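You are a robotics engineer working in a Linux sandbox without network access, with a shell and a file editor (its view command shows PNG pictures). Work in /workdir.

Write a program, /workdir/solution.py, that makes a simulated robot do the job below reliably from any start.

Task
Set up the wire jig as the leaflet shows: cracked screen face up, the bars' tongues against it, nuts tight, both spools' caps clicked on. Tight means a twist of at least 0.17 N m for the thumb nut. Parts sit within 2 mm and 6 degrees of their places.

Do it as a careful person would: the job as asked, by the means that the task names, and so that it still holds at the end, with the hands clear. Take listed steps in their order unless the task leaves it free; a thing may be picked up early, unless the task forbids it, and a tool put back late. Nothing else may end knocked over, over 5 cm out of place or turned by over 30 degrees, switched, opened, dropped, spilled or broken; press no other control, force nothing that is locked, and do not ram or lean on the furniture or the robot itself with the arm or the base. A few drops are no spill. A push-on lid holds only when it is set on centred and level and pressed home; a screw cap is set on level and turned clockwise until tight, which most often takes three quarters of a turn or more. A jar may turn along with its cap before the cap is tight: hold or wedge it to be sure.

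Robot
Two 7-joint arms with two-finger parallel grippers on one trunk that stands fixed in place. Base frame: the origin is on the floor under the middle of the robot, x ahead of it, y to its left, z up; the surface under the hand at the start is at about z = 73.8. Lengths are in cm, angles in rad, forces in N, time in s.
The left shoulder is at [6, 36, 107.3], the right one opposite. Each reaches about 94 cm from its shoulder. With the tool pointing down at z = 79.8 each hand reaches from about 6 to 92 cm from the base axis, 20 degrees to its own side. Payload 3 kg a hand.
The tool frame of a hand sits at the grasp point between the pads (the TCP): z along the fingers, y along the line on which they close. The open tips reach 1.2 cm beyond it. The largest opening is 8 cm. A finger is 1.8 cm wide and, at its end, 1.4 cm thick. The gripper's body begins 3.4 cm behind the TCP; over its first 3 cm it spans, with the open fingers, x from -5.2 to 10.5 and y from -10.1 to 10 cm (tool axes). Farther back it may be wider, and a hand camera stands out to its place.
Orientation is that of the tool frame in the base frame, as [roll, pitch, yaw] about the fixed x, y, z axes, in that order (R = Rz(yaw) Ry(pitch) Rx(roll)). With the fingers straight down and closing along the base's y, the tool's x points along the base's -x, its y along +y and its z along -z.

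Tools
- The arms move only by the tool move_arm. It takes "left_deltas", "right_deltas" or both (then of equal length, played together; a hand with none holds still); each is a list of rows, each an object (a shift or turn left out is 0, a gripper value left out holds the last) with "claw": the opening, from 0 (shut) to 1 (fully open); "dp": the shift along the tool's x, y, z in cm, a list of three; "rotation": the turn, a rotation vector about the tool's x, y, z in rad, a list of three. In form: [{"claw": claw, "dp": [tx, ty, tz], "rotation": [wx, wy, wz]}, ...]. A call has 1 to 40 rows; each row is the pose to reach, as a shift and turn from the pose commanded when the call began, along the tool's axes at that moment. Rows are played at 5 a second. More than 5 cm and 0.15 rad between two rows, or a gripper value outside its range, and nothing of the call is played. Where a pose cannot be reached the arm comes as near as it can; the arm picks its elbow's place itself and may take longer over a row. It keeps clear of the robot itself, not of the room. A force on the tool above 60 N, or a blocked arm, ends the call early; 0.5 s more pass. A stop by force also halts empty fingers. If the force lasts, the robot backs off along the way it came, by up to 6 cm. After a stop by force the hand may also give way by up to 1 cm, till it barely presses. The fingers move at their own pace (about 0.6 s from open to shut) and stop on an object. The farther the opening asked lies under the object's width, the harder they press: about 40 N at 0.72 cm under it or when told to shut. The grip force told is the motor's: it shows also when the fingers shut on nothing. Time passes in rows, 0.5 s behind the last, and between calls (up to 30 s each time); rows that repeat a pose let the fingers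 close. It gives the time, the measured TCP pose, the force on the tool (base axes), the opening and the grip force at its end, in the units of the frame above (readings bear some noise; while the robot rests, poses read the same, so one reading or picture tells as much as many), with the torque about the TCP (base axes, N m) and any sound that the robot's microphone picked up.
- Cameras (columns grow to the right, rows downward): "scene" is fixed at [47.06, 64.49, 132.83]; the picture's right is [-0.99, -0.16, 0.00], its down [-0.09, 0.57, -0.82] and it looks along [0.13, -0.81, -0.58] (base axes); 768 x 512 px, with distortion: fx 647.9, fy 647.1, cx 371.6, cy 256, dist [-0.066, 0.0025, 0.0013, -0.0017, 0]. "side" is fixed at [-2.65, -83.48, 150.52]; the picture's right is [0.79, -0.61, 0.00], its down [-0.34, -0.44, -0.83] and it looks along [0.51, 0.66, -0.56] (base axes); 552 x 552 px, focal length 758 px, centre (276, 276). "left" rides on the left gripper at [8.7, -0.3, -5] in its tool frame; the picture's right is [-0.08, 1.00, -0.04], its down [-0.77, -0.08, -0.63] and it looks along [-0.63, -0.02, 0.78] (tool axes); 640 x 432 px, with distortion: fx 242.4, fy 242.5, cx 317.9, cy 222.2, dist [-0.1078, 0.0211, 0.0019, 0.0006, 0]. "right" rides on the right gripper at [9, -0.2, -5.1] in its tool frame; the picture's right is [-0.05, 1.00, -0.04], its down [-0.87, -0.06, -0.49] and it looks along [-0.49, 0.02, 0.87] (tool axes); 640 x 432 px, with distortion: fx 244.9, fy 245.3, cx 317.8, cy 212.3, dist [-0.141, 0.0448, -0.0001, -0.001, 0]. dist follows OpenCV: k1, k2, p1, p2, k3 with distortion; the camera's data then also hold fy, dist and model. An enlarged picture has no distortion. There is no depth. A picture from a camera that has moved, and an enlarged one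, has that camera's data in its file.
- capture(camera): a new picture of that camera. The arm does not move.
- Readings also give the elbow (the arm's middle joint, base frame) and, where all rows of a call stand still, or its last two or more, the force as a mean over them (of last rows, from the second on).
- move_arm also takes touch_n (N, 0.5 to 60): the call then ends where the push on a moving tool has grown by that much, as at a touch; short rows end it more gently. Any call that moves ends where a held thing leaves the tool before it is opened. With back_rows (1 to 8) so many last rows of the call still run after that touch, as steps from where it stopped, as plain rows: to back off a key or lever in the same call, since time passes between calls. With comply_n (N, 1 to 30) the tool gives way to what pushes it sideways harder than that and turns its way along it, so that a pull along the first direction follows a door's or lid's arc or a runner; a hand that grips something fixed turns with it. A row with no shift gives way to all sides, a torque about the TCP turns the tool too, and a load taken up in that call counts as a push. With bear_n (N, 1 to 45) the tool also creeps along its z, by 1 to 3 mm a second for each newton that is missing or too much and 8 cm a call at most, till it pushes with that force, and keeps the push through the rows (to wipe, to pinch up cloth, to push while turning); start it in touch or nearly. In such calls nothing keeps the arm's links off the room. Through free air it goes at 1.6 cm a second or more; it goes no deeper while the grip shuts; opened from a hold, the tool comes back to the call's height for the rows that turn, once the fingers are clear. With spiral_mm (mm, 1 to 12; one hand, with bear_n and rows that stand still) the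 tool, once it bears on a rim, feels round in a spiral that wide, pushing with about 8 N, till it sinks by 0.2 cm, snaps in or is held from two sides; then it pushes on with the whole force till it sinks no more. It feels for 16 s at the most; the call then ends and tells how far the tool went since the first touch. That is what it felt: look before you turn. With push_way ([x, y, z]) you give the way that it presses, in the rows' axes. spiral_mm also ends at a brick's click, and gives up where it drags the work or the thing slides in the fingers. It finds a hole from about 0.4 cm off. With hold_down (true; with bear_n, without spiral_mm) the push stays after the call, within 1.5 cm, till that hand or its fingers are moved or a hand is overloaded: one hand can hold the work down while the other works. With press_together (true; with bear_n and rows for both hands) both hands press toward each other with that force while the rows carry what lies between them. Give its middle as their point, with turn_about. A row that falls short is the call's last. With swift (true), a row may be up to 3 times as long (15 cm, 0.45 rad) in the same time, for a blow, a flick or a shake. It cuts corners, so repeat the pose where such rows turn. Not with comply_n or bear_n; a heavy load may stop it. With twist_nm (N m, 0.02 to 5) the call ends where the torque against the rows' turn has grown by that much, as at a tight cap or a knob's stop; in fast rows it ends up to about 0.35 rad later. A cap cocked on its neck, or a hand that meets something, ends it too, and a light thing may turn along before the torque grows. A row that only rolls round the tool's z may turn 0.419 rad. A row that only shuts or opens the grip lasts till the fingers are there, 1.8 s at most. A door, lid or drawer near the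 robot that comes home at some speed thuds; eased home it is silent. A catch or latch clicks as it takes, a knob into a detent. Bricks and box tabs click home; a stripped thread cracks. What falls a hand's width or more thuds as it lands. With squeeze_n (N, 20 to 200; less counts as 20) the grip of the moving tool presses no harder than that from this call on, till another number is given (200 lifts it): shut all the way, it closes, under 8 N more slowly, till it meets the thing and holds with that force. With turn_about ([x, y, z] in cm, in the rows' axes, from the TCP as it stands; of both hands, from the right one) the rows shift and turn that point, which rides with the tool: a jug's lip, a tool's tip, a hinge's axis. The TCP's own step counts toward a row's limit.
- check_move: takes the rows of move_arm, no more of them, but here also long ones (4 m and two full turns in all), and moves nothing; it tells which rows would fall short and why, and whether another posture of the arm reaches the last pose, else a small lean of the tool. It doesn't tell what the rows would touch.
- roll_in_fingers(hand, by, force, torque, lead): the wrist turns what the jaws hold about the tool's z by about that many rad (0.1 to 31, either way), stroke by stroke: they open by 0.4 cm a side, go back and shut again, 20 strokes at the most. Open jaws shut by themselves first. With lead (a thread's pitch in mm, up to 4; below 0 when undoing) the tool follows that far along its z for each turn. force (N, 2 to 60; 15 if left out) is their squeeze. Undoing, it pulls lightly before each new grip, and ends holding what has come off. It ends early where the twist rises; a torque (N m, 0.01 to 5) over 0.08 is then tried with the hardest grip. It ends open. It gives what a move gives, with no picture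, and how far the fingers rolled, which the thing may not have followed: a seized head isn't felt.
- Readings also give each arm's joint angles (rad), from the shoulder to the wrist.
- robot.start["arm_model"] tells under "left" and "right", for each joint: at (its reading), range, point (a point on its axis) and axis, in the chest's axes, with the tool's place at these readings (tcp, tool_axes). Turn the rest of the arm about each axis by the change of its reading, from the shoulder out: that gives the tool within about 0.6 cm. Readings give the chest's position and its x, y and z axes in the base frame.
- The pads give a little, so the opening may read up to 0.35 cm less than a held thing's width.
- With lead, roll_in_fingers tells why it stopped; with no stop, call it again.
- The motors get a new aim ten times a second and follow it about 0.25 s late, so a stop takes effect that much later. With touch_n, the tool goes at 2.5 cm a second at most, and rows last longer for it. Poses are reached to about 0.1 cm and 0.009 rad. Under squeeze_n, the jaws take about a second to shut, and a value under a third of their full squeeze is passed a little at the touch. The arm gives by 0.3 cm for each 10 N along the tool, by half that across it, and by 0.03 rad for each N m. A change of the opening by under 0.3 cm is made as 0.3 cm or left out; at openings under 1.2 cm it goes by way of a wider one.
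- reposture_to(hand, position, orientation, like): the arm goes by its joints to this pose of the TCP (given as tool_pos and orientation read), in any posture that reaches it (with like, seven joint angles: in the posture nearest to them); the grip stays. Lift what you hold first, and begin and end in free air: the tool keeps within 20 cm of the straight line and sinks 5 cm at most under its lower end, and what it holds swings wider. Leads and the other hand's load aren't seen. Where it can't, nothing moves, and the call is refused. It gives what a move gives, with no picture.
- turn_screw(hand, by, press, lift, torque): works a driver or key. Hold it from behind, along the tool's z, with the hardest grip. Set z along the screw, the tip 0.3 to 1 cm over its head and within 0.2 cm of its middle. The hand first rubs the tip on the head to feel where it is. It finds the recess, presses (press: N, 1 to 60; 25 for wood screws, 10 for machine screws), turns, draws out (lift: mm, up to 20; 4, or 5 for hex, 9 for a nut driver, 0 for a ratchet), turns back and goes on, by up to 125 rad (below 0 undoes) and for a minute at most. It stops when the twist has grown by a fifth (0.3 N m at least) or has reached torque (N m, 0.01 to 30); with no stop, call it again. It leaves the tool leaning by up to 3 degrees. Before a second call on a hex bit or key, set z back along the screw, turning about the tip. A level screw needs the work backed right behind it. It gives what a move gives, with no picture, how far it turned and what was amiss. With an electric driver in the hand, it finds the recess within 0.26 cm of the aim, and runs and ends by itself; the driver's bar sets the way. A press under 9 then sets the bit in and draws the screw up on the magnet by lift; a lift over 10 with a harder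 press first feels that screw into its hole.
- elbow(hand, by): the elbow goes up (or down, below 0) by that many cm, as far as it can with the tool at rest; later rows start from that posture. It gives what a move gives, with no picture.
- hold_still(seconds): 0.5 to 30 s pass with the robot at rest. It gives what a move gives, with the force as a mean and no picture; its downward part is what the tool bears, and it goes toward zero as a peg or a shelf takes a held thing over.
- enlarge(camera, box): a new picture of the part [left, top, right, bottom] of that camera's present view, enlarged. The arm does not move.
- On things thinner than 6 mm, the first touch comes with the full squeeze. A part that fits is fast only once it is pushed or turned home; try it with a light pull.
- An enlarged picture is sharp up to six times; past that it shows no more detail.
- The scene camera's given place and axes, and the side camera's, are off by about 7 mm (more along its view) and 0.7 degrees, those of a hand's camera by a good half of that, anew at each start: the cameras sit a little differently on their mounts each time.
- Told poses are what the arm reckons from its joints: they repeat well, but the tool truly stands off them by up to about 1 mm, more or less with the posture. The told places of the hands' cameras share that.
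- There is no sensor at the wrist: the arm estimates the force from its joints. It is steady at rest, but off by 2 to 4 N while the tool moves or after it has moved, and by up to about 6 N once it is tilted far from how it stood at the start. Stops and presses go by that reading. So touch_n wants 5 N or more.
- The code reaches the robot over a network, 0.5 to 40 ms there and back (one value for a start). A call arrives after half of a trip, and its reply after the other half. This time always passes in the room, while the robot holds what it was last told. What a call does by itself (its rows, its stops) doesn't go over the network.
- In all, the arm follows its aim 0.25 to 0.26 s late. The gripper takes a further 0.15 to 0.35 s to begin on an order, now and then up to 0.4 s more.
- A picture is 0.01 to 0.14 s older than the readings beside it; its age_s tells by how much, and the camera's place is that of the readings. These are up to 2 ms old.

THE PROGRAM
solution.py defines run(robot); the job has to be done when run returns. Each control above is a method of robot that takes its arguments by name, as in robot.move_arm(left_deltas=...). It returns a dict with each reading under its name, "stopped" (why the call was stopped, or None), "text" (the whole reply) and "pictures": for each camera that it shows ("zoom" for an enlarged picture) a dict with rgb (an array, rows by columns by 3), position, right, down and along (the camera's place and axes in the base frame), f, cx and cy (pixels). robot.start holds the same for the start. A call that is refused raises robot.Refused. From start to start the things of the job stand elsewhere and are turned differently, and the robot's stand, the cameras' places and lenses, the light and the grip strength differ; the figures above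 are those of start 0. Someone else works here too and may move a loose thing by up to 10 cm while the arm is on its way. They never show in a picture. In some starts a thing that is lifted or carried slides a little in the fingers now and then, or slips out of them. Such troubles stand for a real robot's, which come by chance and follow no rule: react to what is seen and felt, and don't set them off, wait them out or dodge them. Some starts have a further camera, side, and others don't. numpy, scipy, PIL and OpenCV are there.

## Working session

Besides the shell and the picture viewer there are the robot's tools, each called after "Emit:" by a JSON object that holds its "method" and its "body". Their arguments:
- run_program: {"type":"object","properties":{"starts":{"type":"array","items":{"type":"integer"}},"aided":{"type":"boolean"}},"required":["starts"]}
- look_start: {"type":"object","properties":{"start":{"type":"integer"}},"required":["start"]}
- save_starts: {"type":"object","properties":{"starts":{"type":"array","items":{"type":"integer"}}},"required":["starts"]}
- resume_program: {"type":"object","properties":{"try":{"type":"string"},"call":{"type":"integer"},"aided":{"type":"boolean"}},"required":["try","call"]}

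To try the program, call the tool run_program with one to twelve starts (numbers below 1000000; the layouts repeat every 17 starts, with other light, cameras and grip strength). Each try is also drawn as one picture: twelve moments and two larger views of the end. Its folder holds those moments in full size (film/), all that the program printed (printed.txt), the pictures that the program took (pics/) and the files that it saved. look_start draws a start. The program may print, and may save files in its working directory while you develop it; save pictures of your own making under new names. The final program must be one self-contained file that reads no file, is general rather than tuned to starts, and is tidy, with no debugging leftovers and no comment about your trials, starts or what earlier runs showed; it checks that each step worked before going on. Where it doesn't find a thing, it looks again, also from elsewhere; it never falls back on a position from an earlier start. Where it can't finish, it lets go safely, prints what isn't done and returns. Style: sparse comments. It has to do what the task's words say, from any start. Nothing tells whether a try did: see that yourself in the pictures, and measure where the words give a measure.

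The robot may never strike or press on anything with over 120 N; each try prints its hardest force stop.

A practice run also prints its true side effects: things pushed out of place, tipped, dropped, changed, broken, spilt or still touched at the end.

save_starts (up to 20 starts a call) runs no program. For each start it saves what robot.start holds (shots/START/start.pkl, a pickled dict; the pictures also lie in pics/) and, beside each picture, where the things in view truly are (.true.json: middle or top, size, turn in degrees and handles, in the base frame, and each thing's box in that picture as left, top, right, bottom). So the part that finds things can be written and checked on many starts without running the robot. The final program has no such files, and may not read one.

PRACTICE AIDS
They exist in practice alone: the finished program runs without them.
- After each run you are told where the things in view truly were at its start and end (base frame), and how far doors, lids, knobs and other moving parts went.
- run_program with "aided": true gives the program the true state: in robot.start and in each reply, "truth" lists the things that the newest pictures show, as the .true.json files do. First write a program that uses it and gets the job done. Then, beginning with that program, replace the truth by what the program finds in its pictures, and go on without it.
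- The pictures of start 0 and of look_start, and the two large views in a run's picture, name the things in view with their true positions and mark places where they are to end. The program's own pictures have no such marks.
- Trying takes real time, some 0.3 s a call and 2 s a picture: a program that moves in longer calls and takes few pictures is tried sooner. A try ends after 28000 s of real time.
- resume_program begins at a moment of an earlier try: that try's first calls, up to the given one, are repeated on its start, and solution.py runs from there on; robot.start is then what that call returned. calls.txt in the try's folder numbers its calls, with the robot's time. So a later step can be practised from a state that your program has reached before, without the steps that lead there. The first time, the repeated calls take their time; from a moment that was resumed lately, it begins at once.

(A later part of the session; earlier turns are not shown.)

```bash
cd /workdir && cat src/g_job.py; cat dev/hooks.py dev/full.py tools/build.sh
```

```text
# ---------------------------------------------------------------- the job

TABLE_HEIGHT = 73.8
VIEWS = ((135, 0, 24), (45, -20, 30), (45, 5, 17), (-45, -20, 20), (-135, 10, 26))
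MAX_DRAW = 4.0
STROKE, NUT_SQUEEZE, NUT_STOP, NUT_TIGHT = 270 * DEG, 50, 0.28, 0.22
CAP_FORCE = 48


class Job:
    def __init__(self, robot):
        readings = dict(robot.start)
        self.arms = [Arm(robot, readings, hand) for hand in ("left", "right")]
        self.viewpoints = cycle([(0, 0), (4, 9), (-4, -4), (-3, 13)])
        self.arm = self.bench = self.planner = self.held = None

    # ---- getting about

    @staticmethod
    def park(arm):
        goal = pose([40, 48 * arm.side, 108], tool_axes(0))
        if norm(arm.miss(goal)[:3]) > 3:
            arm.move(arm.within_reach(shifted(arm.aim, max(0, 102 - arm.aim[2, 3]) * UP)), goal)

    def use(self, arm):
        for other in self.arms:
            if other is not arm:
                self.park(other)
        self.arm = arm

    def travel(self, arm, goal, gap=None):
        self.use(arm)
        arm.move(*self.planner.way(arm, goal, 0.5), gap=gap)

    # ---- looking

    def seek_plate(self, arm, height):
        for x, y in ((58, 5), (58, 22), (58, -10), (48, 10), (66, 14)):
            arm.move(arm.within_reach(pose([x, arm.side * y, 108], tool_axes(0, [0, 0.25, 0]))), gap=FULL_GAP)
            shot = arm.look(patch(pose([x + 12, arm.side * y, height]), 25, 35))
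            plate = find_plate(shot, SOLIDS["plate"], height)
            if plate is not None:
                return flat([*plate[:2, 3], height], yaw_of(plate))
        raise Trouble("the jig plate is not to be seen")

    def get_bearings(self, arm):
        """Views the plate from several sides and touches it, to calibrate this arm's camera."""
        self.use(arm)
        plate = self.bench.plate if self.bench else self.seek_plate(arm, TABLE_HEIGHT + MAT_THICK + PLATE_THICK)
        middle, shots, places = plate[:3, 3], [], []
        for roll, pitch, distance in VIEWS:
            axes = tool_axes(arm.easy_yaw(middle) + arm.side * roll * DEG) @ rot([0, pitch * DEG, 0])
            view = pose(middle - axes @ (distance * unit(np.array([-0.35, 0, 1])) + arm.mount[:3, 3]), axes)
            above = pose([*view[:2, 3], max(view[2, 3], arm.aim[2, 3])], axes)
            arm.play(arm.path([arm.within_reach(T) for T in (above, view)]), FULL_GAP)
            shot = arm.look(patch(plate, 12.5, 9))
            place = find_plate(shot, SOLIDS["plate"], middle[2])
            if place is not None:
                shots.append(shot)
                places.append(place)
        if len(shots) < 3:
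            raise Trouble("the jig plate was seen too seldom")
        plate = calibrate(shots, places, middle[2])[1]
        spot = arm.within_reach(pose(apply(plate, [-5 * arm.side, -6, 0]), tool_axes(yaw_of(plate) + np.pi / 2)), 0.5)
        arm.move(shifted(spot, 9 * UP), shifted(spot, 3.5 * UP), gap=0)
        if arm.feel(shifted(spot, -1.5 * UP), 6) < 0.2:
            raise Trouble("the jig plate was not felt")
        height = arm.tool[2, 3] - TIP
        arm.move(shifted(spot, 9 * UP))
        arm.camera_error, plate, scale = calibrate(shots, places, height)
        arm.white = white_of(shots, places)
        if self.bench:
            arm.offset = (self.bench.plate - plate)[:3, 3].clip(-0.25, 0.25)
            arm.aim = shifted(arm.aim, arm.offset)
            self.bench.rescale((scale + self.bench.scale) / 2)
        else:
            self.bench = Bench(plate, scale)
            self.planner = Planner(self.bench, self.arms)

    def overlook(self, arm, x, y=-16):
        axes = tool_axes(yaw_of(self.bench.mat) + np.pi / 2) @ rot([0, 0.26, 0])
        view = pose(apply(self.bench.mat, [x, y, 36]) - axes @ arm.mount[:3, 3], axes)
        self.travel(arm, arm.within_reach(view), None if self.held else FULL_GAP)

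    def refind_plate(self):
        bench = self.bench
        for x, y in ((0, -12), (-8, -20), (8, -6)):
            self.overlook(self.arm, x, y)
            plate = find_plate(self.arm.look(patch(bench.plate, 23, 19)), bench.solids["plate"], bench.plate[2, 3])
            if plate is not None:
                bench.plate = flat([*plate[:2, 3], bench.plate[2, 3]], yaw_of(plate))
            with suppress(Trouble):
                return bench.locate_plate(self.arm.look(patch(bench.plate, 13, 10)))
        raise Trouble("the jig plate is not to be seen")

    def survey(self):
        """Finds the loose parts; each survey looks from somewhat other places than the last."""
        bench = self.bench
        dx, dy = next(self.viewpoints)
        first, second = sorted(self.arms, key=lambda arm: arm is not self.arm)
        for arm, x in ((first, -22 * first.side), (first, 0), (second, -22 * second.side)):
            self.overlook(arm, x + dx, dy - 16)
            for y in (-15, 3):
                area = bench.mat @ pose([x, y, 0])
                bench.scan(arm.look(patch(area, 17, 12)), area, (16, 11))

    def view_part(self, part):
        """Renews a loose part's pose from close by; tells whether it lies about as expected."""
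        bench, kind = self.bench, part.kind
        shot = self.arm.look(bench.corners(kind, part.pose, 1.8))
        area = flat([*part.pose[:2, 3], bench.mat[2, 3]])
        seen = max((bench.measure(shot, kind, guess, bench.things(part)[2:])
                    for guess in (part.pose, *bench.guesses(shot, kind, area, (1.5, 1.5)))
                    if bench.same(Part(kind, guess), part)), key=lambda p: p.score)
        if seen.score < 0.6:
            bench.loose.remove(part)
            raise Trouble(f"the {kind.name} is no longer where it lay")
        turn = yaw_of(seen.pose) - yaw_of(part.pose)
        least_turn = wrap(turn, 0, kind.symmetry * DEG)
        expected = norm((seen.pose - part.pose)[:3, 3]) < 0.4 and (abs(least_turn) < 0.15 or kind.symmetry <= 30)
        part.pose = seen.pose if slope_of(seen.pose) > 5 * DEG else levelled(seen.pose)
        part.pose, part.score = part.pose @ flat((0, 0, 0), least_turn - turn), seen.score
        return expected

    def view_seat(self, seat):
        """Renews the plate's pose, and that of the held part in the hand, from one picture."""
        bench, held = self.bench, self.held
        points, blockers = bench.corners(seat.kind, bench.place_of(seat), max(1, 4 - seat.kind.radius)), []
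        if held:
            points = np.vstack([points, bench.corners(held.kind, self.arm.tool @ held.pose, 0.8)])
        shot = self.arm.look(points)
        if held:
            solids = bench.solids[held.kind.name]
            place, score = fit(solids, shot.tool @ held.pose, shot, (0.3, 0.1, 0.05, 0.02, 0.05, 0.03),
                               (0.4, 0.2, 0.1, 0.05, 0.05), axes=shot.tool[:3, :3])
            if score < 0.5:
                raise Trouble(f"the {held.kind.name} is not seen in the hand")
            held.pose = inv(shot.tool) @ place
            blockers.append((place, solids))
        bench.locate_plate(shot, blockers)
        return shot

    def sits(self, seat, proud):
        """Looks whether the seat's part is in place; one that is askew there counts as loose again."""
        bench, kind = self.bench, seat.kind
        part = bench.measure_seated(self.view_seat(seat), seat)
        off = inv(bench.place_of(seat)) @ part.pose
        print("  sits", seat.label, round(part.score, 2), off[:3, 3], rotvec(off) / DEG)
        turned = abs(yaw_of(off)) * (kind.symmetry == 360)
        seat.filled = bool(part.score > 0.45 and norm(off[:2, 3]) < (0.12 if kind is SCREEN else 0.18)
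                           and -0.2 < off[2, 3] < kind.proud + 0.16 and max(slope_of(off), turned) < 4.5 * DEG)
        if part.score > 0.45 and not seat.filled:
            bench.loose = [p for p in bench.loose if not bench.same(p, part)] + [part]
        return seat.filled and off[2, 3] < proud + 0.16

    # ---- handling

    def approach(self, plan):
        above = shifted(plan.part.pose @ plan.grip.pose, 3.5 * UP)
        self.travel(plan.arm, above, min(FULL_GAP, plan.grip.width + 3))
        return self.view_part(plan.part)

    def pick(self, plan):
        arm, part, grip = plan.arm, plan.part, plan.grip
        goal = part.pose @ grip.pose
        self.planner.failed.append((arm, goal))
        arm.move(shifted(goal, 2 * UP), gap=grip.width + FINGER_ROOM)
        if arm.feel(goal, 8, 0.4) > 0.25:
            raise Trouble(f"the fingers met something beside the {part.kind.name}")
        arm.set_gap(0, squeeze_n=part.kind.squeeze)
        if abs(arm.gap + 0.1 - grip.width) > 0.35:
            raise Trouble(f"the {part.kind.name} is not between the fingers")
        self.planner.failed.pop()
        self.held = Part(part.kind, inv(arm.tool) @ part.pose)
        self.held.pose[1, 3] = inv(grip.pose)[1, 3]
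        self.bench.loose.remove(part)

    def let_go(self):
        self.arm.set_gap(self.arm.gap + FINGER_ROOM)
        self.held = None
        self.arm.rise(self.arm.aim[2, 3] + 3.5)

    def lay_down(self, target):
        arm, goal = self.arm, target @ inv(self.held.pose)
        self.travel(arm, shifted(goal, 2 * UP))
        arm.feel(shifted(goal, -0.3 * UP), 6, 0.3)
        self.bench.loose.append(Part(self.held.kind, arm.tool @ self.held.pose))
        self.let_go()

    def fetch(self, seat):
        """Picks up a part for the seat, first bringing it to a handier place if need be."""
        bench, planner = self.bench, self.planner
        parts = [part for part in bench.loose if part.kind is seat.kind]
        parts = [part for part in parts if part.pose[2, 3] > bench.plate[2, 3] - 0.3] or parts
        if not parts:
            raise Trouble(f"no loose {seat.kind.name} is to be seen")
        for _ in range(6):
            direct = cheapest(planner.to_seat(part, seat) for part in parts)
            detour = cheapest(planner.by_way_of_mat(part, seat) for part in parts if direct.cost > 4)
            plan = direct if direct.cost < detour.cost + 2 else detour
            if plan.cost == np.inf:
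                break
            if self.approach(plan):
                self.pick(plan)
                if plan is direct:
                    return plan.target
                self.lay_down(plan.target)
                parts = bench.loose[-1:]
        raise Trouble(f"no {seat.kind.name} can be gripped")

    def insert(self, seat, target):
        """Lines the held part up over its seat, lowers it until it rests there and lets go."""
        arm, bench, kind = self.arm, self.bench, seat.kind
        in_plate = inv(bench.plate) @ target

        def tool_at(height, back=0.0):
            return bench.plate @ in_plate @ pose([-back, 0, height]) @ inv(self.held.pose)

        def height():
            return arm.miss(tool_at(0))[2]

        self.travel(arm, tool_at(seat.lead_in + 1))
        self.view_seat(seat)
        for back in np.array([0.12, 0.2, 0.28]) * (kind is BAR):
            arm.move(tool_at(seat.lead_in + 0.4), step=1.5)
            self.view_seat(seat)
            arm.move(tool_at(seat.lead_in + 0.2))
            if kind is not SCREEN and arm.feel(tool_at(seat.lead_in - 0.6), 6) > 0.25:
                arm.spiral()
            if kind.proud + 0.2 < height() < seat.lead_in - 0.3 or kind is SCREEN:
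                arm.feel(tool_at(kind.proud - 0.3, 2 * back), 7)
            if height() < kind.proud + 0.3:
                if kind in (SCREEN, BAR):
                    self.bed_in(bench.plate @ in_plate, tool_at(height()), 0.1 * (kind is BAR))
                seat.filled = True
                return self.let_go()
        raise Trouble(f"the {kind.name} does not go down onto its seat")

    def bed_in(self, place, tool, inward):
        """Shakes the part down between its guides and slides it inward."""
        steps = [(0, 0.1, -0.3), (0, 0.1, -0.3), (0, -0.1, -0.3), (0, -0.1, -0.3), (0, 0, -0.3), (inward, 0, -0.1)]
        self.arm.play([shifted(tool, place[:3, :3] @ step) for step in steps])

    def hover(self, seat):
        plan = self.planner.to_touch(seat)
        self.travel(plan.arm, shifted(plan.target, 2.5 * UP), seat.kind.width + 2)
        return plan.arm

    def draw_plate_near(self):
        """Slides the plate a little by its near spindle if a stud is at the limit of reach."""
        bench = self.bench
        studs = [pose(bench.place_of(seat)[:3, 3] + 1.6 * UP, DOWN) for seat in bench.seats if seat.kind is BAR]
        slack = min(max(arm.slack(stud) for arm in self.arms) for stud in studs)
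        distance = min(3 - slack, MAX_DRAW + (inv(bench.mat) @ bench.plate)[1, 3])
        if slack > 1.5 or distance < 0.5:
            return
        grip = bench.plate @ pose([0, -SPINDLE_Y * bench.scale, 0.8 + TIP], tool_axes(np.pi / 2))
        arm = max(self.arms, key=lambda arm: arm.slack(grip))
        self.travel(arm, shifted(grip, 3 * UP), 2.5)
        if arm.feel(grip, 8, 0.4) > 0.25:
            raise Trouble("the fingers met something beside the spindle")
        arm.set_gap(0, squeeze_n=40)
        arm.play(arm.path([shifted(grip, -distance * bench.plate[:3, 1])], 0.3))
        self.let_go()
        self.refind_plate()

    # ---- fastening

    def tighten(self, seat):
        """Runs the nut down in long strokes until it holds against a firm twist."""
        bench, arm = self.bench, self.hover(seat)
        nut = bench.measure_seated(self.view_seat(seat), seat).pose
        facet, opening = NUT.flats * DEG, bench.scale * NUT.width + 0.55
        yaw = wrap(yaw_of(nut), yaw_and_lean(arm.aim)[0], facet)
        grip = pose([*nut[:2, 3], bench.place_of(seat)[2, 3] + NUT.grip + TIP], tool_axes(yaw))
        arm.move(shifted(grip, 2 * UP), gap=opening)
        if arm.feel(grip, 8, 0.4) > 0.25:
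            raise Trouble("the fingers met something beside the nut")
        for _ in range(15):
            arm.spin(-facet * round((STROKE / 2 - arm.wrist) / facet))
            arm.set_gap(0, squeeze_n=NUT_SQUEEZE)
            stopped = not arm.spin(STROKE, twist_nm=NUT_STOP)
            arm.set_gap(opening)
            if stopped and self.proof_torque(opening) > NUT_TIGHT:
                return arm.rise(grip[2, 3] + 3.5)
        raise Trouble("the nut does not get tight")

    def proof_torque(self, opening):
        """Twists the nut a little more. What the reading drops by on letting go is free of offsets."""
        arm = self.arm
        if arm.wrist < 0:
            arm.spin(-60 * DEG)
        arm.set_gap(0)
        arm.spin(0.2, pace=0.07)
        loaded, T = arm.twist, arm.tool
        arm.set_gap(opening)
        print("  twist", round(loaded - arm.twist, 2), round(-arm.miss(T)[5] / 0.03, 2))
        return loaded - arm.twist

    def press_home(self, seat):
        """Presses the cap down with shut fingers, giving way sideways, until it clicks."""
        if self.clicked():
            return
        plan = self.planner.to_touch(seat)
        arm = plan.arm
        self.travel(arm, shifted(plan.target, 1.5 * UP), 0)
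        arm.set_gap(0)
        rest = arm.force
        arm.feel(shifted(plan.target, -0.5 * UP), 6)
        for _ in range(20):
            push = arm.force - rest
            if self.clicked() or push[2] > CAP_FORCE or not arm.play([shifted(arm.aim, [*(0.01 * push[:2]), -0.25])]):
                break
        arm.move(shifted(plan.target, 2.5 * UP), step=1)
        arm.set_gap(CAP.width + 2)
        if not self.clicked():
            raise Trouble("the cap did not click")

    def clicked(self):
        return any(word in arm.sounds for arm in self.arms for word in ("snap", "click"))

    # ---- the steps

    def fit_part(self, seat):
        kind = seat.kind
        if not seat.filled:
            if kind in (BAR, NUT):
                self.draw_plate_near()
            target = self.fetch(seat)
            for arm in self.arms:
                arm.sounds = ""
            self.insert(seat, target)
            if not self.sits(seat, kind.proud):
                raise Trouble(f"the {kind.name} does not sit right")
        if kind.proud:
            (self.tighten if kind is NUT else self.press_home)(seat)
            if not self.sits(seat, 0):
                raise Trouble(f"the {kind.name} is not fully down")
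        seat.done = True

    def free_hand(self):
        """Gets the working hand clear, laying down what it still holds."""
        arm = self.arm
        if not self.held or arm.gap < 0.6:
            return self.let_go()
        arm.rise(self.bench.mat[2, 3] + STUFF_HEIGHT + 3)
        self.lay_down(self.planner.to_put_away(arm, self.held))

    def take_stock(self, seat):
        self.free_hand()
        self.refind_plate()
        self.survey()
        self.hover(seat)
        self.sits(seat, seat.kind.proud)

    def work(self):
        for arm in self.arms:
            persist(lambda: self.get_bearings(arm), lambda: arm.rise(100), 3)
        self.survey()
        for seat in self.bench.seats:
            persist(lambda: self.fit_part(seat), lambda: self.take_stock(seat), 7)

    def withdraw(self):
        with suppress(Trouble):
            if self.held or self.arm.readings[self.arm.hand + "_gripper_force"] > 5:
                self.free_hand()
        for arm in self.arms:
            with suppress(Trouble):
                self.park(arm)

    def undone(self):
        return [seat.label for seat in (self.bench.seats if self.bench else seats_in_order(1)) if not seat.done]


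def persist(step, recover, attempts):
    for attempt in range(attempts):
        try:
            if attempt:
                recover()
            return step()
        except Trouble as trouble:
            print(f"Trouble: {trouble}")
    raise Trouble("no attempts are left")


def run(robot):
    job = Job(robot)
    with suppress(Trouble):
        job.work()
    job.withdraw()
    print("Not done: " + ", ".join(job.undone()) if job.undone() else "The wire jig is set up.")

# ======== development hooks
import pickle, sys, traceback, time
T0 = time.time()
np.set_printoptions(suppress=True, linewidth=200, precision=3)
DEV = dict(n=0, job=None, states={}, shots=[], log=open('dev.txt', 'w'), fits=[])
def note(*a):
    print(f"[{DEV['n']}]", *a, file=DEV['log'], flush=True)
_print = print
def print(*a, **k):
    if 'file' in k or not str(a[0]).startswith('  '): _print(*a, **k)
    if 'file' not in k and len(str(a)) < 2000: _print(f"[{DEV['n']}] PRINT", *a, file=DEV['log'], flush=True)
def state_of(j):
    b = j.bench
    return dict(plate=b.plate, mat=b.mat, scale=b.scale, seats=[(s.filled, s.done) for s in b.seats],
                loose=[(p.kind.name, p.pose) for p in b.loose], held=j.held and (j.held.kind.name, j.held.pose),
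                arms=[{k: v for k, v in a.__dict__.items() if k not in ('robot', 'readings', 'lens')} for a in j.arms])
def restore(j, path, n):
    st = pickle.load(open(path, 'rb')) if isinstance(path, str) else path
    s = st[max(k for k in st if k <= n)]; K = {k.name: k for k in KINDS}
    b = j.bench = Bench(s['plate'], s['scale']); b.mat = s['mat']; j.planner = Planner(b, j.arms)
    for seat, f in zip(b.seats, s['seats']): seat.filled, seat.done = f
    b.loose = [Part(K[k], p) for k, p in s['loose']]
    j.held = s['held'] and Part(K[s['held'][0]], s['held'][1])
    for a, d in zip(j.arms, s['arms']): a.__dict__.update(d)
    DEV['n'] += n
class Spy:
    def __init__(self, r): self.r, self.start, self.Refused = r, r.start, r.Refused
    def __getattr__(self, name):
        def f(**k):
            j = DEV['job']
            if j and j.bench: DEV['states'][DEV['n']] = pickle.loads(pickle.dumps(state_of(j)))
            r = getattr(self.r, name)(**k); DEV['n'] += 1
            if 'truth' in r: DEV['truth'] = r['truth']
            if name not in ('enlarge', 'capture', 'hold_still'):
                h = k.get('hand') or ('left' if 'left_deltas' in k else 'right')
                who = [f.name for f in traceback.extract_stack()[:-1] if f.name not in ('call', 'play', 'run', '<module>') and 'run_' not in f.name][-2:]
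                o = h[0].upper() + ' '.join(str(len(b)) if 'deltas' in a else f'{a}={np.round(b, 2)}' for a, b in k.items() if a != 'hand')
                extra = [l for l in r['text'].split('\n') if l and not l.startswith(('left', 'right', 'chest', 'clock'))]
                if name != 'check_move':
                    note('/'.join(who), o, 't', r['clock'], r[h + '_tool_pos'], 'F', r[h + '_ft_force'], 'T', r[h + '_torque'][2], 'g', r[h + '_finger_gap'], r[h + '_gripper_force'], (r['stopped'] or '').split('; the commanded')[0].replace('the force on the tool changed by as much as was asked','touch'), *[l for l in extra if not l.startswith('stopped')], *[a for a in r if not a.startswith(('left', 'right', 'chest', 'clock', 'text', 'stopped', 'truth', 'pict', 'the '))])
            return r
        return f
_init = Job.__init__
def init(self, robot):
    _init(self, Spy(robot)); DEV['job'] = self
Job.__init__ = init
_look = Arm.look
def look(self, points):
    s = _look(self, points); s.n = DEV['n']
    d = {k: v for k, v in s.__dict__.items() if k != 'fingers'}; d['rgb'] = s.rgb.astype('u1')
    DEV['shots'].append(dict(n=DEV['n'], hand=self.hand, gap=self.gap, shot=d)); return s
Arm.look = look
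_fit = fit
def fit(solids, guess, shot, spread, reaches, *a, **k):
    T, sc = _fit(solids, guess, shot, spread, reaches, *a, **k)
    who = [f.name for f in traceback.extract_stack()]
    j = DEV['job']
    if 'scan' not in who and 'measure_seated' not in who and 'view_part' not in who and 'find_plate' not in who:
        name = [n for n, s in j.bench.solids.items() if s[0] is solids[0]]
        DEV['fits'].append((shot.n, name, guess, T, sc, j.bench.scale))
        note('   fit', name, f'{sc:.2f}', T[:3, 3], 'd', (T - guess)[:3, 3], 'r', (rotvec(T @ inv(guess)) / DEG).round(1))
    return T, sc
def dump():
    pickle.dump(DEV['states'], open('state.pkl', 'wb')); pickle.dump((DEV['shots'], DEV['fits']), open('log.pkl', 'wb'))
def dev(f):
    def g(robot):
        try: f(robot)
        except Exception: note(traceback.format_exc()); _print(traceback.format_exc()[-600:])
        dump(); note('REAL', round(time.time() - T0), 'CPU', round(time.process_time()))
    return g

_pick = Job.pick
def pick(self, plan):
    note('PLAN', plan.part.kind.name, round(plan.cost, 1), plan.arm.hand, 'pitch', plan.grip.pitch, 'w', round(plan.grip.width, 1), 'at', plan.part.pose[:3, 3], 'to', plan.target[:3, 3]); return _pick(self, plan)
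Job.pick = pick
_survey = Job.survey
def survey(self):
    _survey(self); note('SURVEY', round(self.bench.scale, 4), len(self.bench.loose), *[f"{p.kind.name}{p.pose[:3, 3].round(1).tolist()}{p.score:.2f}" for p in sorted(self.bench.loose, key=lambda p: p.kind.name)])
Job.survey = survey

_vp = Job.view_part
def view_part(self, part):
    g = part.pose; r = _vp(self, part); DEV['fits'].append((DEV['n'], [part.kind.name], g, part.pose, part.score, self.bench.scale))
    note('   part', part.kind.name, f'{part.score:.2f}', part.pose[:3, 3], 'd', (part.pose - g)[:3, 3], 'r', (rotvec(part.pose @ inv(g)) / DEG).round(1), r); return r
Job.view_part = view_part
_ms = Bench.measure_seated
def measure_seated(self, shot, seat):
    p = _ms(self, shot, seat); DEV['fits'].append((DEV['n'], [p.kind.name], p.pose, p.pose, p.score, self.scale)); return p
Bench.measure_seated = measure_seated
run = dev(run)
#!/bin/bash
cd /workdir
if [ -z "$1" ]; then cat src/[a-w]_*.py > solution.py; else cat src/[a-w]_*.py dev/hooks.py "$@" > solution.py; fi
python -m py_compile solution.py && echo built $(wc -l < solution.py)
```

Emit:
{"method": "run_program", "body": {"starts": [0,1,2,6]}}

```text
start 0: the program ran to its end; ended at 878 s after 539 calls; force stops 0; side effects: none; picture: runs/020_start0/film.png
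truly, at the start (base frame, cm): cracked screen middle [54.0, 0.6, 75.2], turned -33.0 degrees; clamp bar middle [82.3, 12.9, 74.7], turned -179.0 degrees; clamp bar middle [73.7, 13.2, 74.9], turned 36.0 degrees; clamp bar middle [65.0, 20.2, 74.9], turned -156.0 degrees; clamp bar middle [60.6, 19.9, 74.9], turned -107.0 degrees; wire spool middle [57.9, -15.6, 75.0], turned -37.0 degrees; wire spool middle [53.9, -25.8, 75.0], turned 82.0 degrees; thumb nut middle [73.9, -21.7, 75.1], turned -139.0 degrees; thumb nut middle [69.4, -28.1, 75.1], turned -37.0 degrees; thumb nut middle [61.3, -22.5, 75.1], turned -10.0 degrees; thumb nut middle [60.6, -30.1, 75.1], turned -59.0 degrees; spindle cap middle [48.4, -20.6, 75.2], turned -31.0 degrees; spindle cap middle [45.2, -25.0, 75.2], turned 158.0 degrees; jig board middle [63.2, -1.4, 74.4], turned -99.0 degrees; wire jig plate middle [69.2, -2.4, 76.4], turned -99.0 degrees; spray cap middle [63.7, -52.3, 75.2], turned 26.0 degrees
truly, at the end (base frame, cm): cracked screen middle [69.2, -2.6, 76.3], turned -9.0 degrees; clamp bar middle [65.6, -10.6, 76.2], turned -99.0 degrees; clamp bar middle [72.8, 5.4, 76.2], turned 81.0 degrees; clamp bar middle [68.3, 6.1, 76.2], turned 81.0 degrees; clamp bar middle [70.0, -11.3, 76.2], turned -99.0 degrees; wire spool middle [75.2, -3.6, 76.7], turned -92.0 degrees; wire spool middle [63.2, -1.6, 76.7], turned 58.0 degrees; thumb nut middle [70.0, -11.8, 77.4], turned -121.0 degrees; thumb nut middle [68.4, 6.6, 77.4], turned -95.0 degrees; thumb nut middle [72.8, 5.9, 77.4], turned -30.0 degrees; thumb nut middle [65.5, -11.1, 77.4], turned 7.0 degrees; spindle cap middle [63.2, -1.6, 78.1], turned -11.0 degrees; spindle cap middle [75.1, -3.6, 78.1], turned 179.0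 degrees; spray cap middle [63.7, -52.3, 75.2], turned 26.0 degrees; spray bottle middle [70.3, -59.0, 78.9], turned -64.0 degrees
The wire jig is set up.

start 1: the program ran to its end; ended at 1263 s after 742 calls; force stops 0; side effects: none; picture: runs/020_start1/film.png
truly, at the start (base frame, cm): cracked screen middle [60.7, 2.0, 76.1], turned 2.0 degrees; clamp bar middle [86.7, 13.0, 75.7], turned -51.0 degrees; clamp bar middle [78.7, 20.5, 75.7], turned 171.0 degrees; clamp bar middle [72.8, 18.2, 75.7], turned 98.0 degrees; clamp bar middle [70.5, 24.9, 75.7], turned -99.0 degrees; wire spool middle [63.1, -14.4, 75.9], turned 167.0 degrees; wire spool middle [58.3, -20.4, 75.9], turned 27.0 degrees; thumb nut middle [81.0, -16.8, 75.9], turned 80.0 degrees; thumb nut middle [79.7, -21.7, 75.9], turned 16.0 degrees; thumb nut middle [72.9, -15.7, 75.9], turned 32.0 degrees; thumb nut middle [71.7, -24.1, 75.9], turned 68.0 degrees; spindle cap middle [60.0, -6.6, 76.0], turned -154.0 degrees; spindle cap middle [58.5, -16.0, 76.0], turned 35.0 degrees; spray bottle middle [61.6, 45.5, 79.8], turned -174.0 degrees; jig board middle [70.0, 0.9, 75.3], turned -99.0 degrees; wire jig plate middle [76.0, 0.0, 77.2], turned -99.0 degrees
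truly, at the end (base frame, cm): cracked screen middle [76.0, 0.2, 77.1], turned -9.0 degrees; clamp bar middle [72.4, -7.8, 77.1], turned -99.0 degrees; clamp bar middle [75.1, 9.0, 77.1], turned 81.0 degrees; clamp bar middle [79.5, 8.3, 77.1], turned 81.0 degrees; clamp bar middle [76.9, -8.6, 77.1], turned -99.0 degrees; wire spool middle [63.2, -14.4, 75.9], turned 167.0 degrees; wire spool middle [82.0, -0.8, 77.5], turned 88.0 degrees; thumb nut middle [75.1, 9.5, 78.3], turned -35.0 degrees; thumb nut middle [79.6, 8.8, 78.3], turned 148.0 degrees; thumb nut middle [72.3, -8.4, 78.3], turned 126.0 degrees; thumb nut middle [76.8, -9.1, 78.3], turned -122.0 degrees; spindle cap middle [60.0, -6.6, 76.0], turned -154.0 degrees; spindle cap middle [58.5, -16.0, 76.0], turned 35.0 degrees; wire jig plate middle [76.0, 0.2, 77.2], turned -99.0 degrees; jig board middle [70.0, 0.9, 75.3], turned -99.0 degrees; wire jig leaflet middle [102.0, -4.1, 87.8], turned -110.0 degrees
Trouble: the bar does not go down onto its seat
Trouble: the bar is no longer where it lay
Trouble: the plate is no longer where it lay
Trouble: the plate is no longer where it lay
Trouble: the plate is no longer where it lay
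Trouble: the plate is no longer where it lay
Trouble: the plate is no longer where it lay
Trouble: the plate is no longer where it lay
Trouble: the left arm did not get through (out of reach)
Not done: far spool, near spool, far cap, near cap

start 2: the program ran to its end; ended at 883 s after 550 calls; force stops 0; side effects: none; picture: runs/020_start2/film.png
truly, at the start (base frame, cm): cracked screen middle [46.9, 10.6, 75.6], turned -166.0 degrees; clamp bar middle [64.2, 31.0, 75.2], turned -33.0 degrees; clamp bar middle [61.7, 28.4, 75.2], turned -10.0 degrees; clamp bar middle [55.2, 26.2, 75.2], turned -6.0 degrees; clamp bar middle [50.6, 27.7, 75.2], turned -106.0 degrees; wire spool middle [53.7, -7.5, 75.4], turned 104.0 degrees; wire spool middle [51.0, -18.3, 75.4], turned 61.0 degrees; thumb nut middle [66.4, -5.6, 75.4], turned 41.0 degrees; thumb nut middle [66.4, -14.5, 75.4], turned 178.0 degrees; thumb nut middle [61.5, -4.9, 75.4], turned -45.0 degrees; thumb nut middle [60.3, -10.3, 75.4], turned 75.0 degrees; spindle cap middle [43.2, 0.1, 75.5], turned 112.0 degrees; spindle cap middle [51.0, -13.1, 75.5], turned -117.0 degrees; spray can middle [58.0, -32.6, 85.9], turned 137.0 degrees; jig board middle [56.5, 10.6, 74.8], turned -88.0 degrees; wire jig plate middle [62.7, 10.9, 76.8], turned -88.0 degrees
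truly, at the end (base frame, cm): cracked screen middle [62.6, 10.8, 76.7], turned 3.0 degrees; clamp bar middle [60.8, 2.0, 76.6], turned -87.0 degrees; clamp bar middle [65.3, 2.4, 76.6], turned -87.0 degrees; clamp bar middle [64.4, 19.6, 76.6], turned 93.0 degrees; clamp bar middle [59.9, 19.2, 76.6], turned 93.0 degrees; wire spool middle [68.8, 11.1, 77.1], turned 167.0 degrees; wire spool middle [56.4, 10.4, 77.1], turned 138.0 degrees; thumb nut middle [59.9, 19.8, 77.8], turned 127.0 degrees; thumb nut middle [60.8, 1.5, 77.8], turned -107.0 degrees; thumb nut middle [65.3, 1.7, 77.8], turned 10.0 degrees; thumb nut middle [64.5, 20.1, 77.8], turned 124.0 degrees; spindle cap middle [56.4, 10.5, 78.6], turned 129.0 degrees; spindle cap middle [68.8, 11.1, 78.7], turned -100.0 degrees; spray can middle [58.0, -32.6, 85.9], turned 137.0 degrees; spray bottle middle [71.7, -43.6, 79.1], turned -105.0 degrees; spray cap middle [68.5, -39.5, 75.5], turned 110.0 degrees
Trouble: the plate is no longer where it lay
The wire jig is set up.

start 6: the program ran to its end; ended at 279 s after 199 calls; force stops 0; side effects: none; picture: runs/020_start6/film.png
truly, at the start (base frame, cm): cracked screen middle [62.3, 10.7, 75.8], turned 158.0 degrees; clamp bar middle [83.9, 30.7, 75.5], turned 167.0 degrees; clamp bar middle [77.1, 27.4, 75.5], turned 33.0 degrees; clamp bar middle [72.0, 28.9, 75.5], turned -70.0 degrees; clamp bar middle [65.0, 30.1, 75.5], turned 172.0 degrees; wire spool middle [69.6, -6.7, 75.6], turned -113.0 degrees; wire spool middle [67.4, -14.8, 75.6], turned -62.0 degrees; thumb nut middle [80.7, -4.1, 75.7], turned -156.0 degrees; thumb nut middle [83.4, -10.3, 75.7], turned 49.0 degrees; thumb nut middle [74.2, -5.8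, 75.7], turned -75.0 degrees; thumb nut middle [73.9, -16.1, 75.7], turned -5.0 degrees; spindle cap middle [65.2, -2.1, 75.8], turned 20.0 degrees; spindle cap middle [58.3, -15.9, 75.8], turned -118.0 degrees; spray cap middle [79.4, -40.4, 75.8], turned 63.0 degrees; jig board middle [71.5, 10.2, 75.0], turned -90.0 degrees; wire jig plate middle [77.5, 10.2, 77.0], turned -90.0 degrees
truly, at the end (base frame, cm): cracked screen middle [73.9, 10.1, 76.9], turned -3.0 degrees; clamp bar middle [83.9, 30.7, 75.5], turned 167.0 degrees; clamp bar middle [77.1, 27.4, 75.5], turned 33.0 degrees; clamp bar middle [72.0, 28.9, 75.5], turned -70.0 degrees; clamp bar middle [65.0, 30.1, 75.5], turned 172.0 degrees; wire spool middle [69.6, -6.7, 75.6], turned -113.0 degrees; wire spool middle [67.4, -14.8, 75.6], turned -62.0 degrees; thumb nut middle [80.7, -4.1, 75.7], turned -156.0 degrees; thumb nut middle [83.4, -10.3, 75.7], turned 49.0 degrees; thumb nut middle [74.2, -5.8, 75.7], turned -75.0 degrees; thumb nut middle [73.9, -16.1, 75.7], turned -5.0 degrees; spindle cap middle [65.2, -2.1, 75.8], turned 20.0 degrees; spindle cap middle [58.2, -15.9, 75.8], turned -118.0 degrees; spray can middle [73.1, 53.3, 86.2], turned -138.0 degrees
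Trouble: no screen can be gripped
Trouble: the jig plate is not to be seen
Trouble: the jig plate is not to be seen
Trouble: the jig plate is not to be seen
Trouble: the jig plate is not to be seen
Trouble: the jig plate is not to be seen
Trouble: the jig plate is not to be seen
Trouble: the jig plate is not to be seen
Not done: far left bar, near left bar, far right bar, near right bar, far left nut, near left nut, far right nut, near right nut, far spool, near spool, far cap, near cap
```

View /workdir/runs/020_start0/film.png

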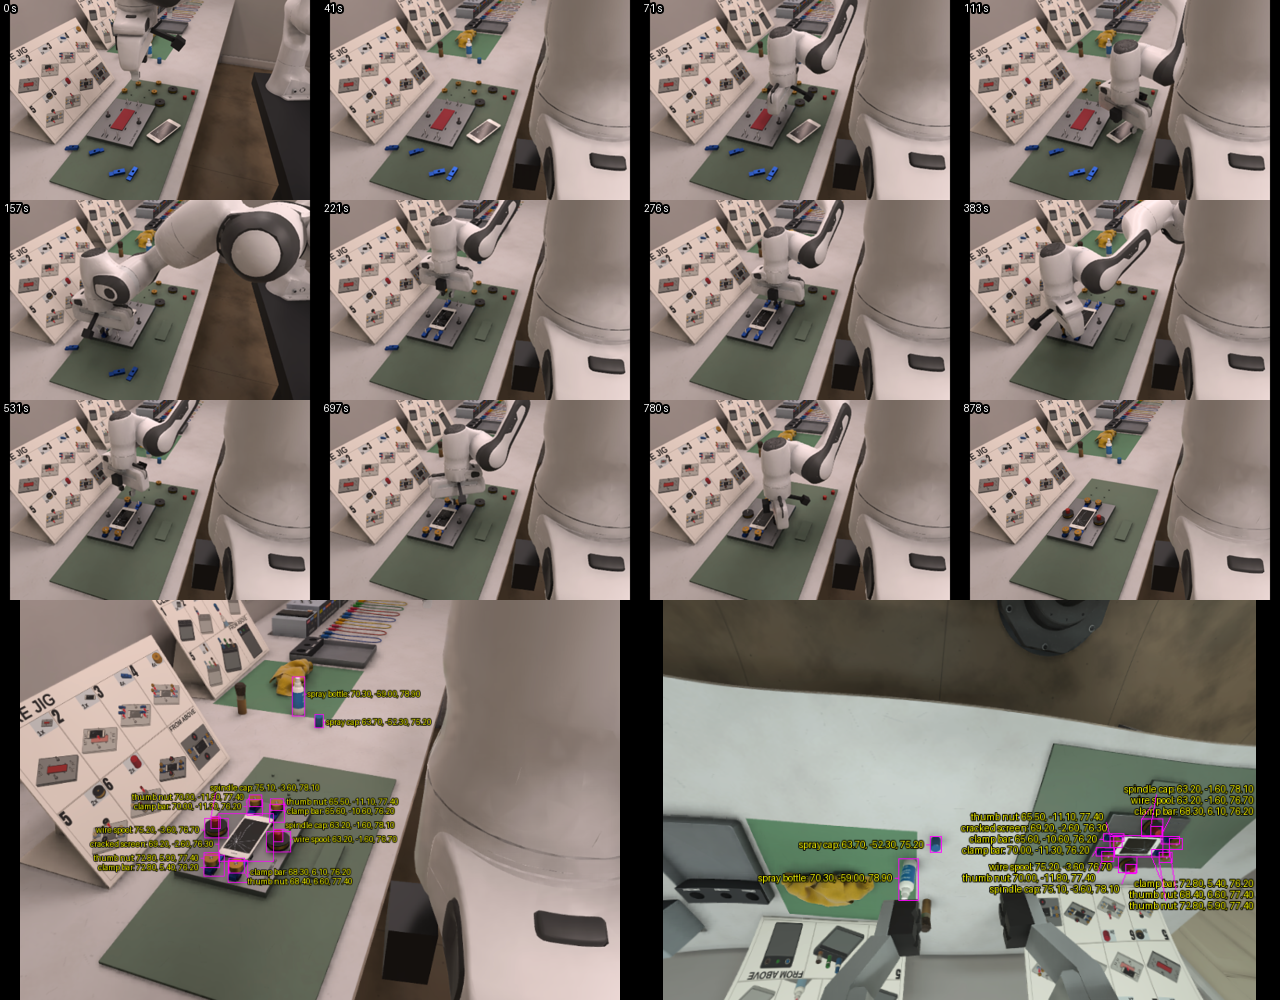

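```bash
cd /workdir; for s in 0 1 2 6; do tail -1 runs/020_start$s/dev.txt; done; ls runs/020_start0; grep -E "PRINT|PLAN|SURVEY" runs/020_start0/dev.txt | cut -c1-200; cat tools/show.py tools/lib.py
```

```text
[539] REAL 1323 CPU 55
[742] REAL 1811 CPU 104
[550] REAL 1271 CPU 50
[199] REAL 317 CPU 52
calls.txt
dev.txt
film
film.png
log.pkl
pics
printed.txt
solution.py
state.pkl
[54] SURVEY 1.0053 13 bar[74.2, 13.6, 74.4]0.95 bar[81.8, 13.0, 74.3]0.89 bar[60.5, 19.4, 74.3]0.81 bar[64.5, 20.0, 74.3]0.71 cap[48.4, -20.6, 74.4]0.93 cap[45.3, -25.0, 74.4]0.76 nut[74.0, -21.6, 74.
[58] PLAN screen 0.9 right pitch 0 w 5.7 at [54.041  0.544 75.096] to [69.236 -2.398 76.113]
[74] PRINT   sits cracked screen 0.97 [0.063 0.011 0.037] [-0.002  0.184 -0.333]
[78] PLAN bar 1.6 left pitch 0 w 1.3 at [74.173 13.54  74.339] to [72.855  6.081 75.753]
[95] PRINT   sits far left bar 0.72 [ 0.016  0.023 -0.072] [-0.16   0.112  0.65 ]
[98] PLAN bar 1.6 left pitch 0 w 1.3 at [64.511 19.986 74.345] to [68.456  6.847 75.793]
[115] PRINT   sits near left bar 0.79 [-0.001  0.029 -0.067] [0.007 0.017 0.383]
[119] PLAN bar 1.9 right pitch 0 w 1.3 at [60.467 19.352 74.368] to [ 70.128 -11.578  75.797]
[136] PRINT   sits far right bar 0.75 [-0.03   0.033 -0.002] [-0.053 -0.175 -0.105]
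[140] PLAN bar 4.8 left pitch -16 w 1.3 at [81.701 12.903 74.327] to [ 49.721 -10.016  74.354]
[151] PLAN bar 1.5 right pitch 0 w 1.3 at [ 49.745 -10.009  74.323] to [ 65.568 -10.946  75.76 ]
[168] PRINT   sits near right bar 0.75 [-0.01   0.042 -0.011] [-0.277 -0.327  0.104]
[171] PLAN nut 2.7 right pitch 0 w 2.4 at [ 61.307 -22.515  74.379] to [72.817  6.083 76.725]
[187] PRINT   sits far left nut 0.85 [-0.03  -0.013  0.47 ] [ 0.149 -0.08   0.402]
[224] PRINT   twist 0.13 0.07
[231] PRINT   twist 0.61 0.7
[234] PRINT   sits far left nut 0.85 [ 0.028 -0.    -0.013] [-0.141  0.313 -5.047]
[237] PLAN nut 0.4 right pitch 0 w 2.4 at [ 69.37  -28.055  74.359] to [68.439  6.769 76.745]
[253] PRINT   sits near left nut 0.93 [ 0.01  -0.008  0.496] [0.239 0.215 2.725]
[290] PRINT   twist -0.14 0.07
[297] PRINT   twist 0.56 0.63
[300] PRINT   sits near left nut 0.8 [ 0.017 -0.002  0.003] [-0.167  0.277 16.23 ]
[303] PLAN nut 0.2 right pitch 0 w 2.4 at [ 73.954 -21.701  74.372] to [ 70.084 -11.676  76.738]
[319] PRINT   sits far right nut 0.87 [-0.003 -0.004  0.48 ] [0.061 0.065 1.781]
[356] PRINT   twist 0.07 0.0
[363] PRINT   twist 0.51 0.63
[366] PRINT   sits far right nut 0.98 [0.002 0.011 0.007] [-0.07   0.069 22.663]
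[369] PLAN nut 0.9 right pitch 0 w 2.4 at [ 60.64  -30.117  74.367] to [ 65.504 -11.11   76.694]
[385] PRINT   sits near right nut 0.92 [-0.03   0.006  0.477] [ 0.031 -0.275  0.231]
[422] PRINT   twist 0.03 0.3
[429] PRINT   twist 0.33 0.47
[432] PRINT   sits near right nut 0.9 [ 0.005 -0.004  0.023] [-0.039  0.1    1.081]
[435] PLAN spool 1.3 right pitch 0 w 4.1 at [ 57.916 -15.619  74.382] to [75.065 -3.501 76.019]
[451] PRINT   sits far spool 0.94 [0.027 0.027 0.025] [-0.081  0.059 -0.   ]
[454] PLAN spool 1.4 right pitch 0 w 4.1 at [ 53.883 -25.794  74.395] to [63.155 -1.689 76.063]
[470] PRINT   sits near spool 0.88 [-0.042 -0.013 -0.022] [ 0.01  -0.137 -0.   ]
[473] PLAN cap 0.3 right pitch 0 w 1.6 at [ 45.232 -24.974  74.399] to [75.081 -3.551 77.35 ]
[489] PRINT   sits far cap 0.91 [-0.008 -0.004  0.159] [0.119 0.123 0.   ]
[506] PRINT   sits far cap 0.85 [-0.011 -0.038  0.042] [ 0.093  0.228 -0.   ]
[510] PLAN cap 0.3 left pitch 0 w 1.6 at [ 48.419 -20.583  74.397] to [63.198 -1.759 77.37 ]
[525] PRINT   sits near cap 0.89 [0.028 0.006 0.156] [-0.073  0.067 -0.   ]
[538] PRINT   sits near cap 0.88 [ 0.026 -0.011  0.038] [ 0.076 -0.018 -0.   ]
[539] PRINT The wire jig is set up.
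# usage: show.py run cols n1 n2 ...  -> tmp/a.png with fit overlays
exec(open('/workdir/tools/lib.py').read())
run=glob.glob(f'/workdir/runs/*{sys.argv[1]}')[0]; cols=int(sys.argv[2]); S,F=pickle.load(open(run+'/log.pkl','rb')); ims=[]
for a in sys.argv[3:]:
    n=int(a.rstrip('r')); l=min(S,key=lambda l:abs(l['n']-n)); s=shot_of(l); im=bgr(s); fs=[f for f in F if f[0]==l['n'] and f[1]] if not a.endswith('r') else []
    bl=[]
    for (_,name,g,T,sc,scale),c in zip(fs,[(0,255,0),(0,255,255),(255,0,255),(255,255,0)]*9):
        sol=[q.scaled(scale) for q in SOLIDS[name[0]]]; overlay(im,s,sol,T,c,bl if name[0]=='plate' else ()); bl.append((T,sol))
    cv2.putText(im,str(l['n']),(5,20),0,.7,(0,0,255),2); ims.append(im)
tile(ims,'/workdir/tmp/a.png',cols,640 if cols<3 else 480 if cols==3 else 380)
import glob,pickle,sys,time
for f in sorted(glob.glob('/workdir/src/[a-w]_*.py')): exec(compile(open(f).read(),f,'exec'))
def shot_of(l):
    s=Shot.__new__(Shot); s.__dict__.update(l['shot']); s.rgb=s.rgb.astype('f4'); s.fingers=finger_solids(l['gap']); return s
def tile(ims,name,cols=2,w=640):
    ims=[cv2.resize(i,(w,w*435//640),interpolation=cv2.INTER_AREA) for i in ims]
    while len(ims)%cols: ims.append(ims[0]*0)
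    cv2.imwrite(name,np.vstack([np.hstack(ims[i:i+cols]) for i in range(0,len(ims),cols)]))
def bgr(s): return np.ascontiguousarray(s.rgb[...,::-1].astype('u1'))
def overlay(im,s,solids,T,col=(0,255,0),blockers=()):
    e=Edges(solids,T,s,.05,blockers)
    for q in s.pixels(apply(T,e.points)): cv2.circle(im,tuple(np.round(q*16).astype(int)),6,col,-1,cv2.LINE_AA,4)
def load_job(run,n,start=None):
    run=glob.glob(f'/workdir/runs/*{run}')[0]; st=pickle.load(open(run+'/state.pkl','rb')); s=st[max(k for k in st if k<=n)]
    r=type('R',(),dict(start=pickle.load(open('/workdir/shots/0/start.pkl','rb'))))(); j=Job(r); K={k.name:k for k in KINDS}
    b=j.bench=Bench(s['plate'],s['scale']); b.mat=s['mat']; j.planner=Planner(b,j.arms)
    for seat,f in zip(b.seats,s['seats']): seat.filled,seat.done=f
    b.loose=[Part(K[k],p) for k,p in s['loose']]; j.held=s['held'] and Part(K[s['held'][0]],s['held'][1])
    for a,d in zip(j.arms,s['arms']): a.__dict__.update(d)
    j.shots={l['n']:l for l in pickle.load(open(run+'/log.pkl','rb'))[0]}
    return j
np.set_printoptions(suppress=True,linewidth=200,precision=3)
```

```bash
cd /workdir && grep -E "PRINT|PLAN" runs/020_start1/dev.txt | cut -c1-150 | sed -n 1,60p; echo; grep -E "PRINT|PLAN" runs/020_start6/dev.txt | cut -c1-150;  grep -E "PRINT Tr|PLAN scr" runs/020_start2/dev.txt | cut -c1-150
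```

```text
[58] PLAN screen 1.7 right pitch -8 w 5.7 at [60.753  2.032 75.954] to [76.023 -0.043 76.967]
[74] PRINT   sits cracked screen 0.92 [-0.021 -0.05   0.039] [-0.019  0.157  0.009]
[78] PLAN bar 3.3 left pitch 0 w 1.4 at [72.779 18.703 75.173] to [79.692  8.529 76.626]
[102] PRINT Trouble: the bar does not go down onto its seat
[128] PRINT   sits far left bar 0.0 [-0.013  0.019 -0.128] [0.22  0.819 1.196]
[131] PLAN bar 2.7 left pitch -8 w 1.4 at [59.681 13.205 75.187] to [79.623  8.697 76.62 ]
[148] PRINT   sits far left bar 0.81 [-0.016  0.007 -0.037] [0.362 0.093 0.364]
[151] PLAN bar 1.5 left pitch 0 w 1.4 at [78.227 20.642 75.186] to [75.159  9.388 76.602]
[168] PRINT   sits near left bar 0.72 [-0.018 -0.009 -0.026] [-0.115  0.113  0.062]
[171] PRINT Trouble: the bar is no longer where it lay
[193] PRINT   sits far right bar 0.0 [ 0.024  0.125 -0.152] [-2.564  0.66  -0.949]
[197] PLAN bar 2.3 left pitch 0 w 1.4 at [61.69  26.734 75.173] to [59.625 13.283 75.193]
[208] PLAN bar 1.4 right pitch 0 w 1.4 at [59.619 13.464 75.193] to [76.915 -9.153 76.631]
[225] PRINT   sits far right bar 0.76 [-0.033 -0.042 -0.027] [ 0.232  0.255 -0.023]
[229] PLAN bar 8.5 left pitch -16 w 1.4 at [87.139 12.551 75.214] to [72.432 -8.438 76.643]
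[246] PRINT   sits near right bar 0.79 [ 0.016  0.    -0.032] [ 0.003  0.189 -0.132]
[250] PLAN nut 1.8 right pitch 0 w 2.4 at [ 79.738 -21.667  75.249] to [56.117 -9.26  75.193]
[261] PLAN nut 1.5 left pitch 0 w 2.4 at [56.141 -9.334 75.225] to [79.629  8.756 77.589]
[277] PRINT   sits far left nut 0.98 [0.02  0.001 0.642] [-0.005 -0.085  5.993]
[322] PRINT   twist 0.19 0.33
[329] PRINT   twist -0.06 0.0
[336] PRINT   twist 0.33 0.6
[339] PRINT   sits far left nut 0.85 [-0.008  0.012 -0.   ] [ 0.235 -0.25  20.358]
[343] PLAN nut 0.6 right pitch 0 w 2.4 at [ 81.048 -16.757  75.226] to [56.117 -9.26  75.193]
[354] PLAN nut 0.2 left pitch 0 w 2.4 at [56.134 -9.312 75.224] to [75.175  9.359 77.584]
[370] PRINT   sits near left nut 0.95 [0.013 0.017 0.622] [ 0.046 -0.001 -0.279]
[386] PRINT   twist -0.01 -0.0
[413] PRINT   twist -0.04 -0.0
[420] PRINT   twist -0.03 -0.0
[432] PRINT   twist 0.0 0.03
[439] PRINT   twist 0.23 0.4
[442] PRINT   sits near left nut 0.89 [-0.009  0.007  0.004] [ 0.197 -0.333 15.63 ]
[446] PLAN nut 0.2 right pitch 0 w 2.4 at [ 71.821 -24.145  75.232] to [76.934 -9.204 77.621]
[462] PRINT   sits far right nut 0.88 [-0.005 -0.007  0.636] [-0.     0.255  6.621]
[507] PRINT   twist -0.16 0.0
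[514] PRINT   twist 0.4 0.6
[517] PRINT   sits far right nut 0.94 [-0.01  -0.005  0.005] [ 0.221  0.248 19.208]
[520] PLAN nut 0.4 right pitch 0 w 2.4 at [ 72.928 -15.669  75.236] to [72.337 -8.361 77.597]
[536] PRINT   sits near right nut 0.92 [-0.033  0.014  0.618] [-0.19  -0.247 -5.264]
[581] PRINT   twist -0.12 -0.3
[588] PRINT   twist 0.5 0.7
[591] PRINT   sits near right nut 0.91 [0.003 0.013 0.032] [0.194 0.107 2.526]
[595] PLAN spool 4.5 left pitch -24 w 4.1 at [ 58.314 -20.391  75.237] to [81.992 -0.718 76.904]
[611] PRINT Trouble: the plate is no longer where it lay
[633] PRINT Trouble: the plate is no longer where it lay
[655] PRINT Trouble: the plate is no longer where it lay
[677] PRINT Trouble: the plate is no longer where it lay
[699] PRINT Trouble: the plate is no longer where it lay
[721] PRINT Trouble: the plate is no longer where it lay
[741] PRINT Trouble: the left arm did not get through (out of reach)
[742] PRINT Not done: far spool, near spool, far cap, near cap

[54] PRINT Trouble: no screen can be gripped
[77] PRINT   sits cracked screen 0.29 [ 0.165  0.142 -0.233] [0.567 2.663 0.563]
[80] PLAN screen 1.8 left pitch 0 w 5.7 at [62.292 10.642 75.784] to [77.555 10.275 76.795]
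[96] PRINT   sits cracked screen 0.9 [-0.001  0.024  0.049] [ 0.02  -0.133 -0.016]
[114] PRINT Trouble: the jig plate is not to be seen
[128] PRINT Trouble: the jig plate is not to be seen
[142] PRINT Trouble: the jig plate is not to be seen
[156] PRINT Trouble: the jig plate is not to be seen
[170] PRINT Trouble: the jig plate is not to be seen
[184] PRINT Trouble: the jig plate is not to be seen
[198] PRINT Trouble: the jig plate is not to be seen
[199] PRINT Not done: far left bar, near left bar, far right bar, near right bar, far left nut, near left nut, far right nut, near right nut, far spoo
[57] PLAN screen 2.0 left pitch 0 w 5.8 at [46.94  10.591 75.5  ] to [46.884 10.156 75.485]
[68] PLAN screen 1.7 right pitch 0 w 5.8 at [46.858 10.187 75.547] to [62.658 10.893 76.548]
[472] PRINT Trouble: the plate is no longer where it lay
```

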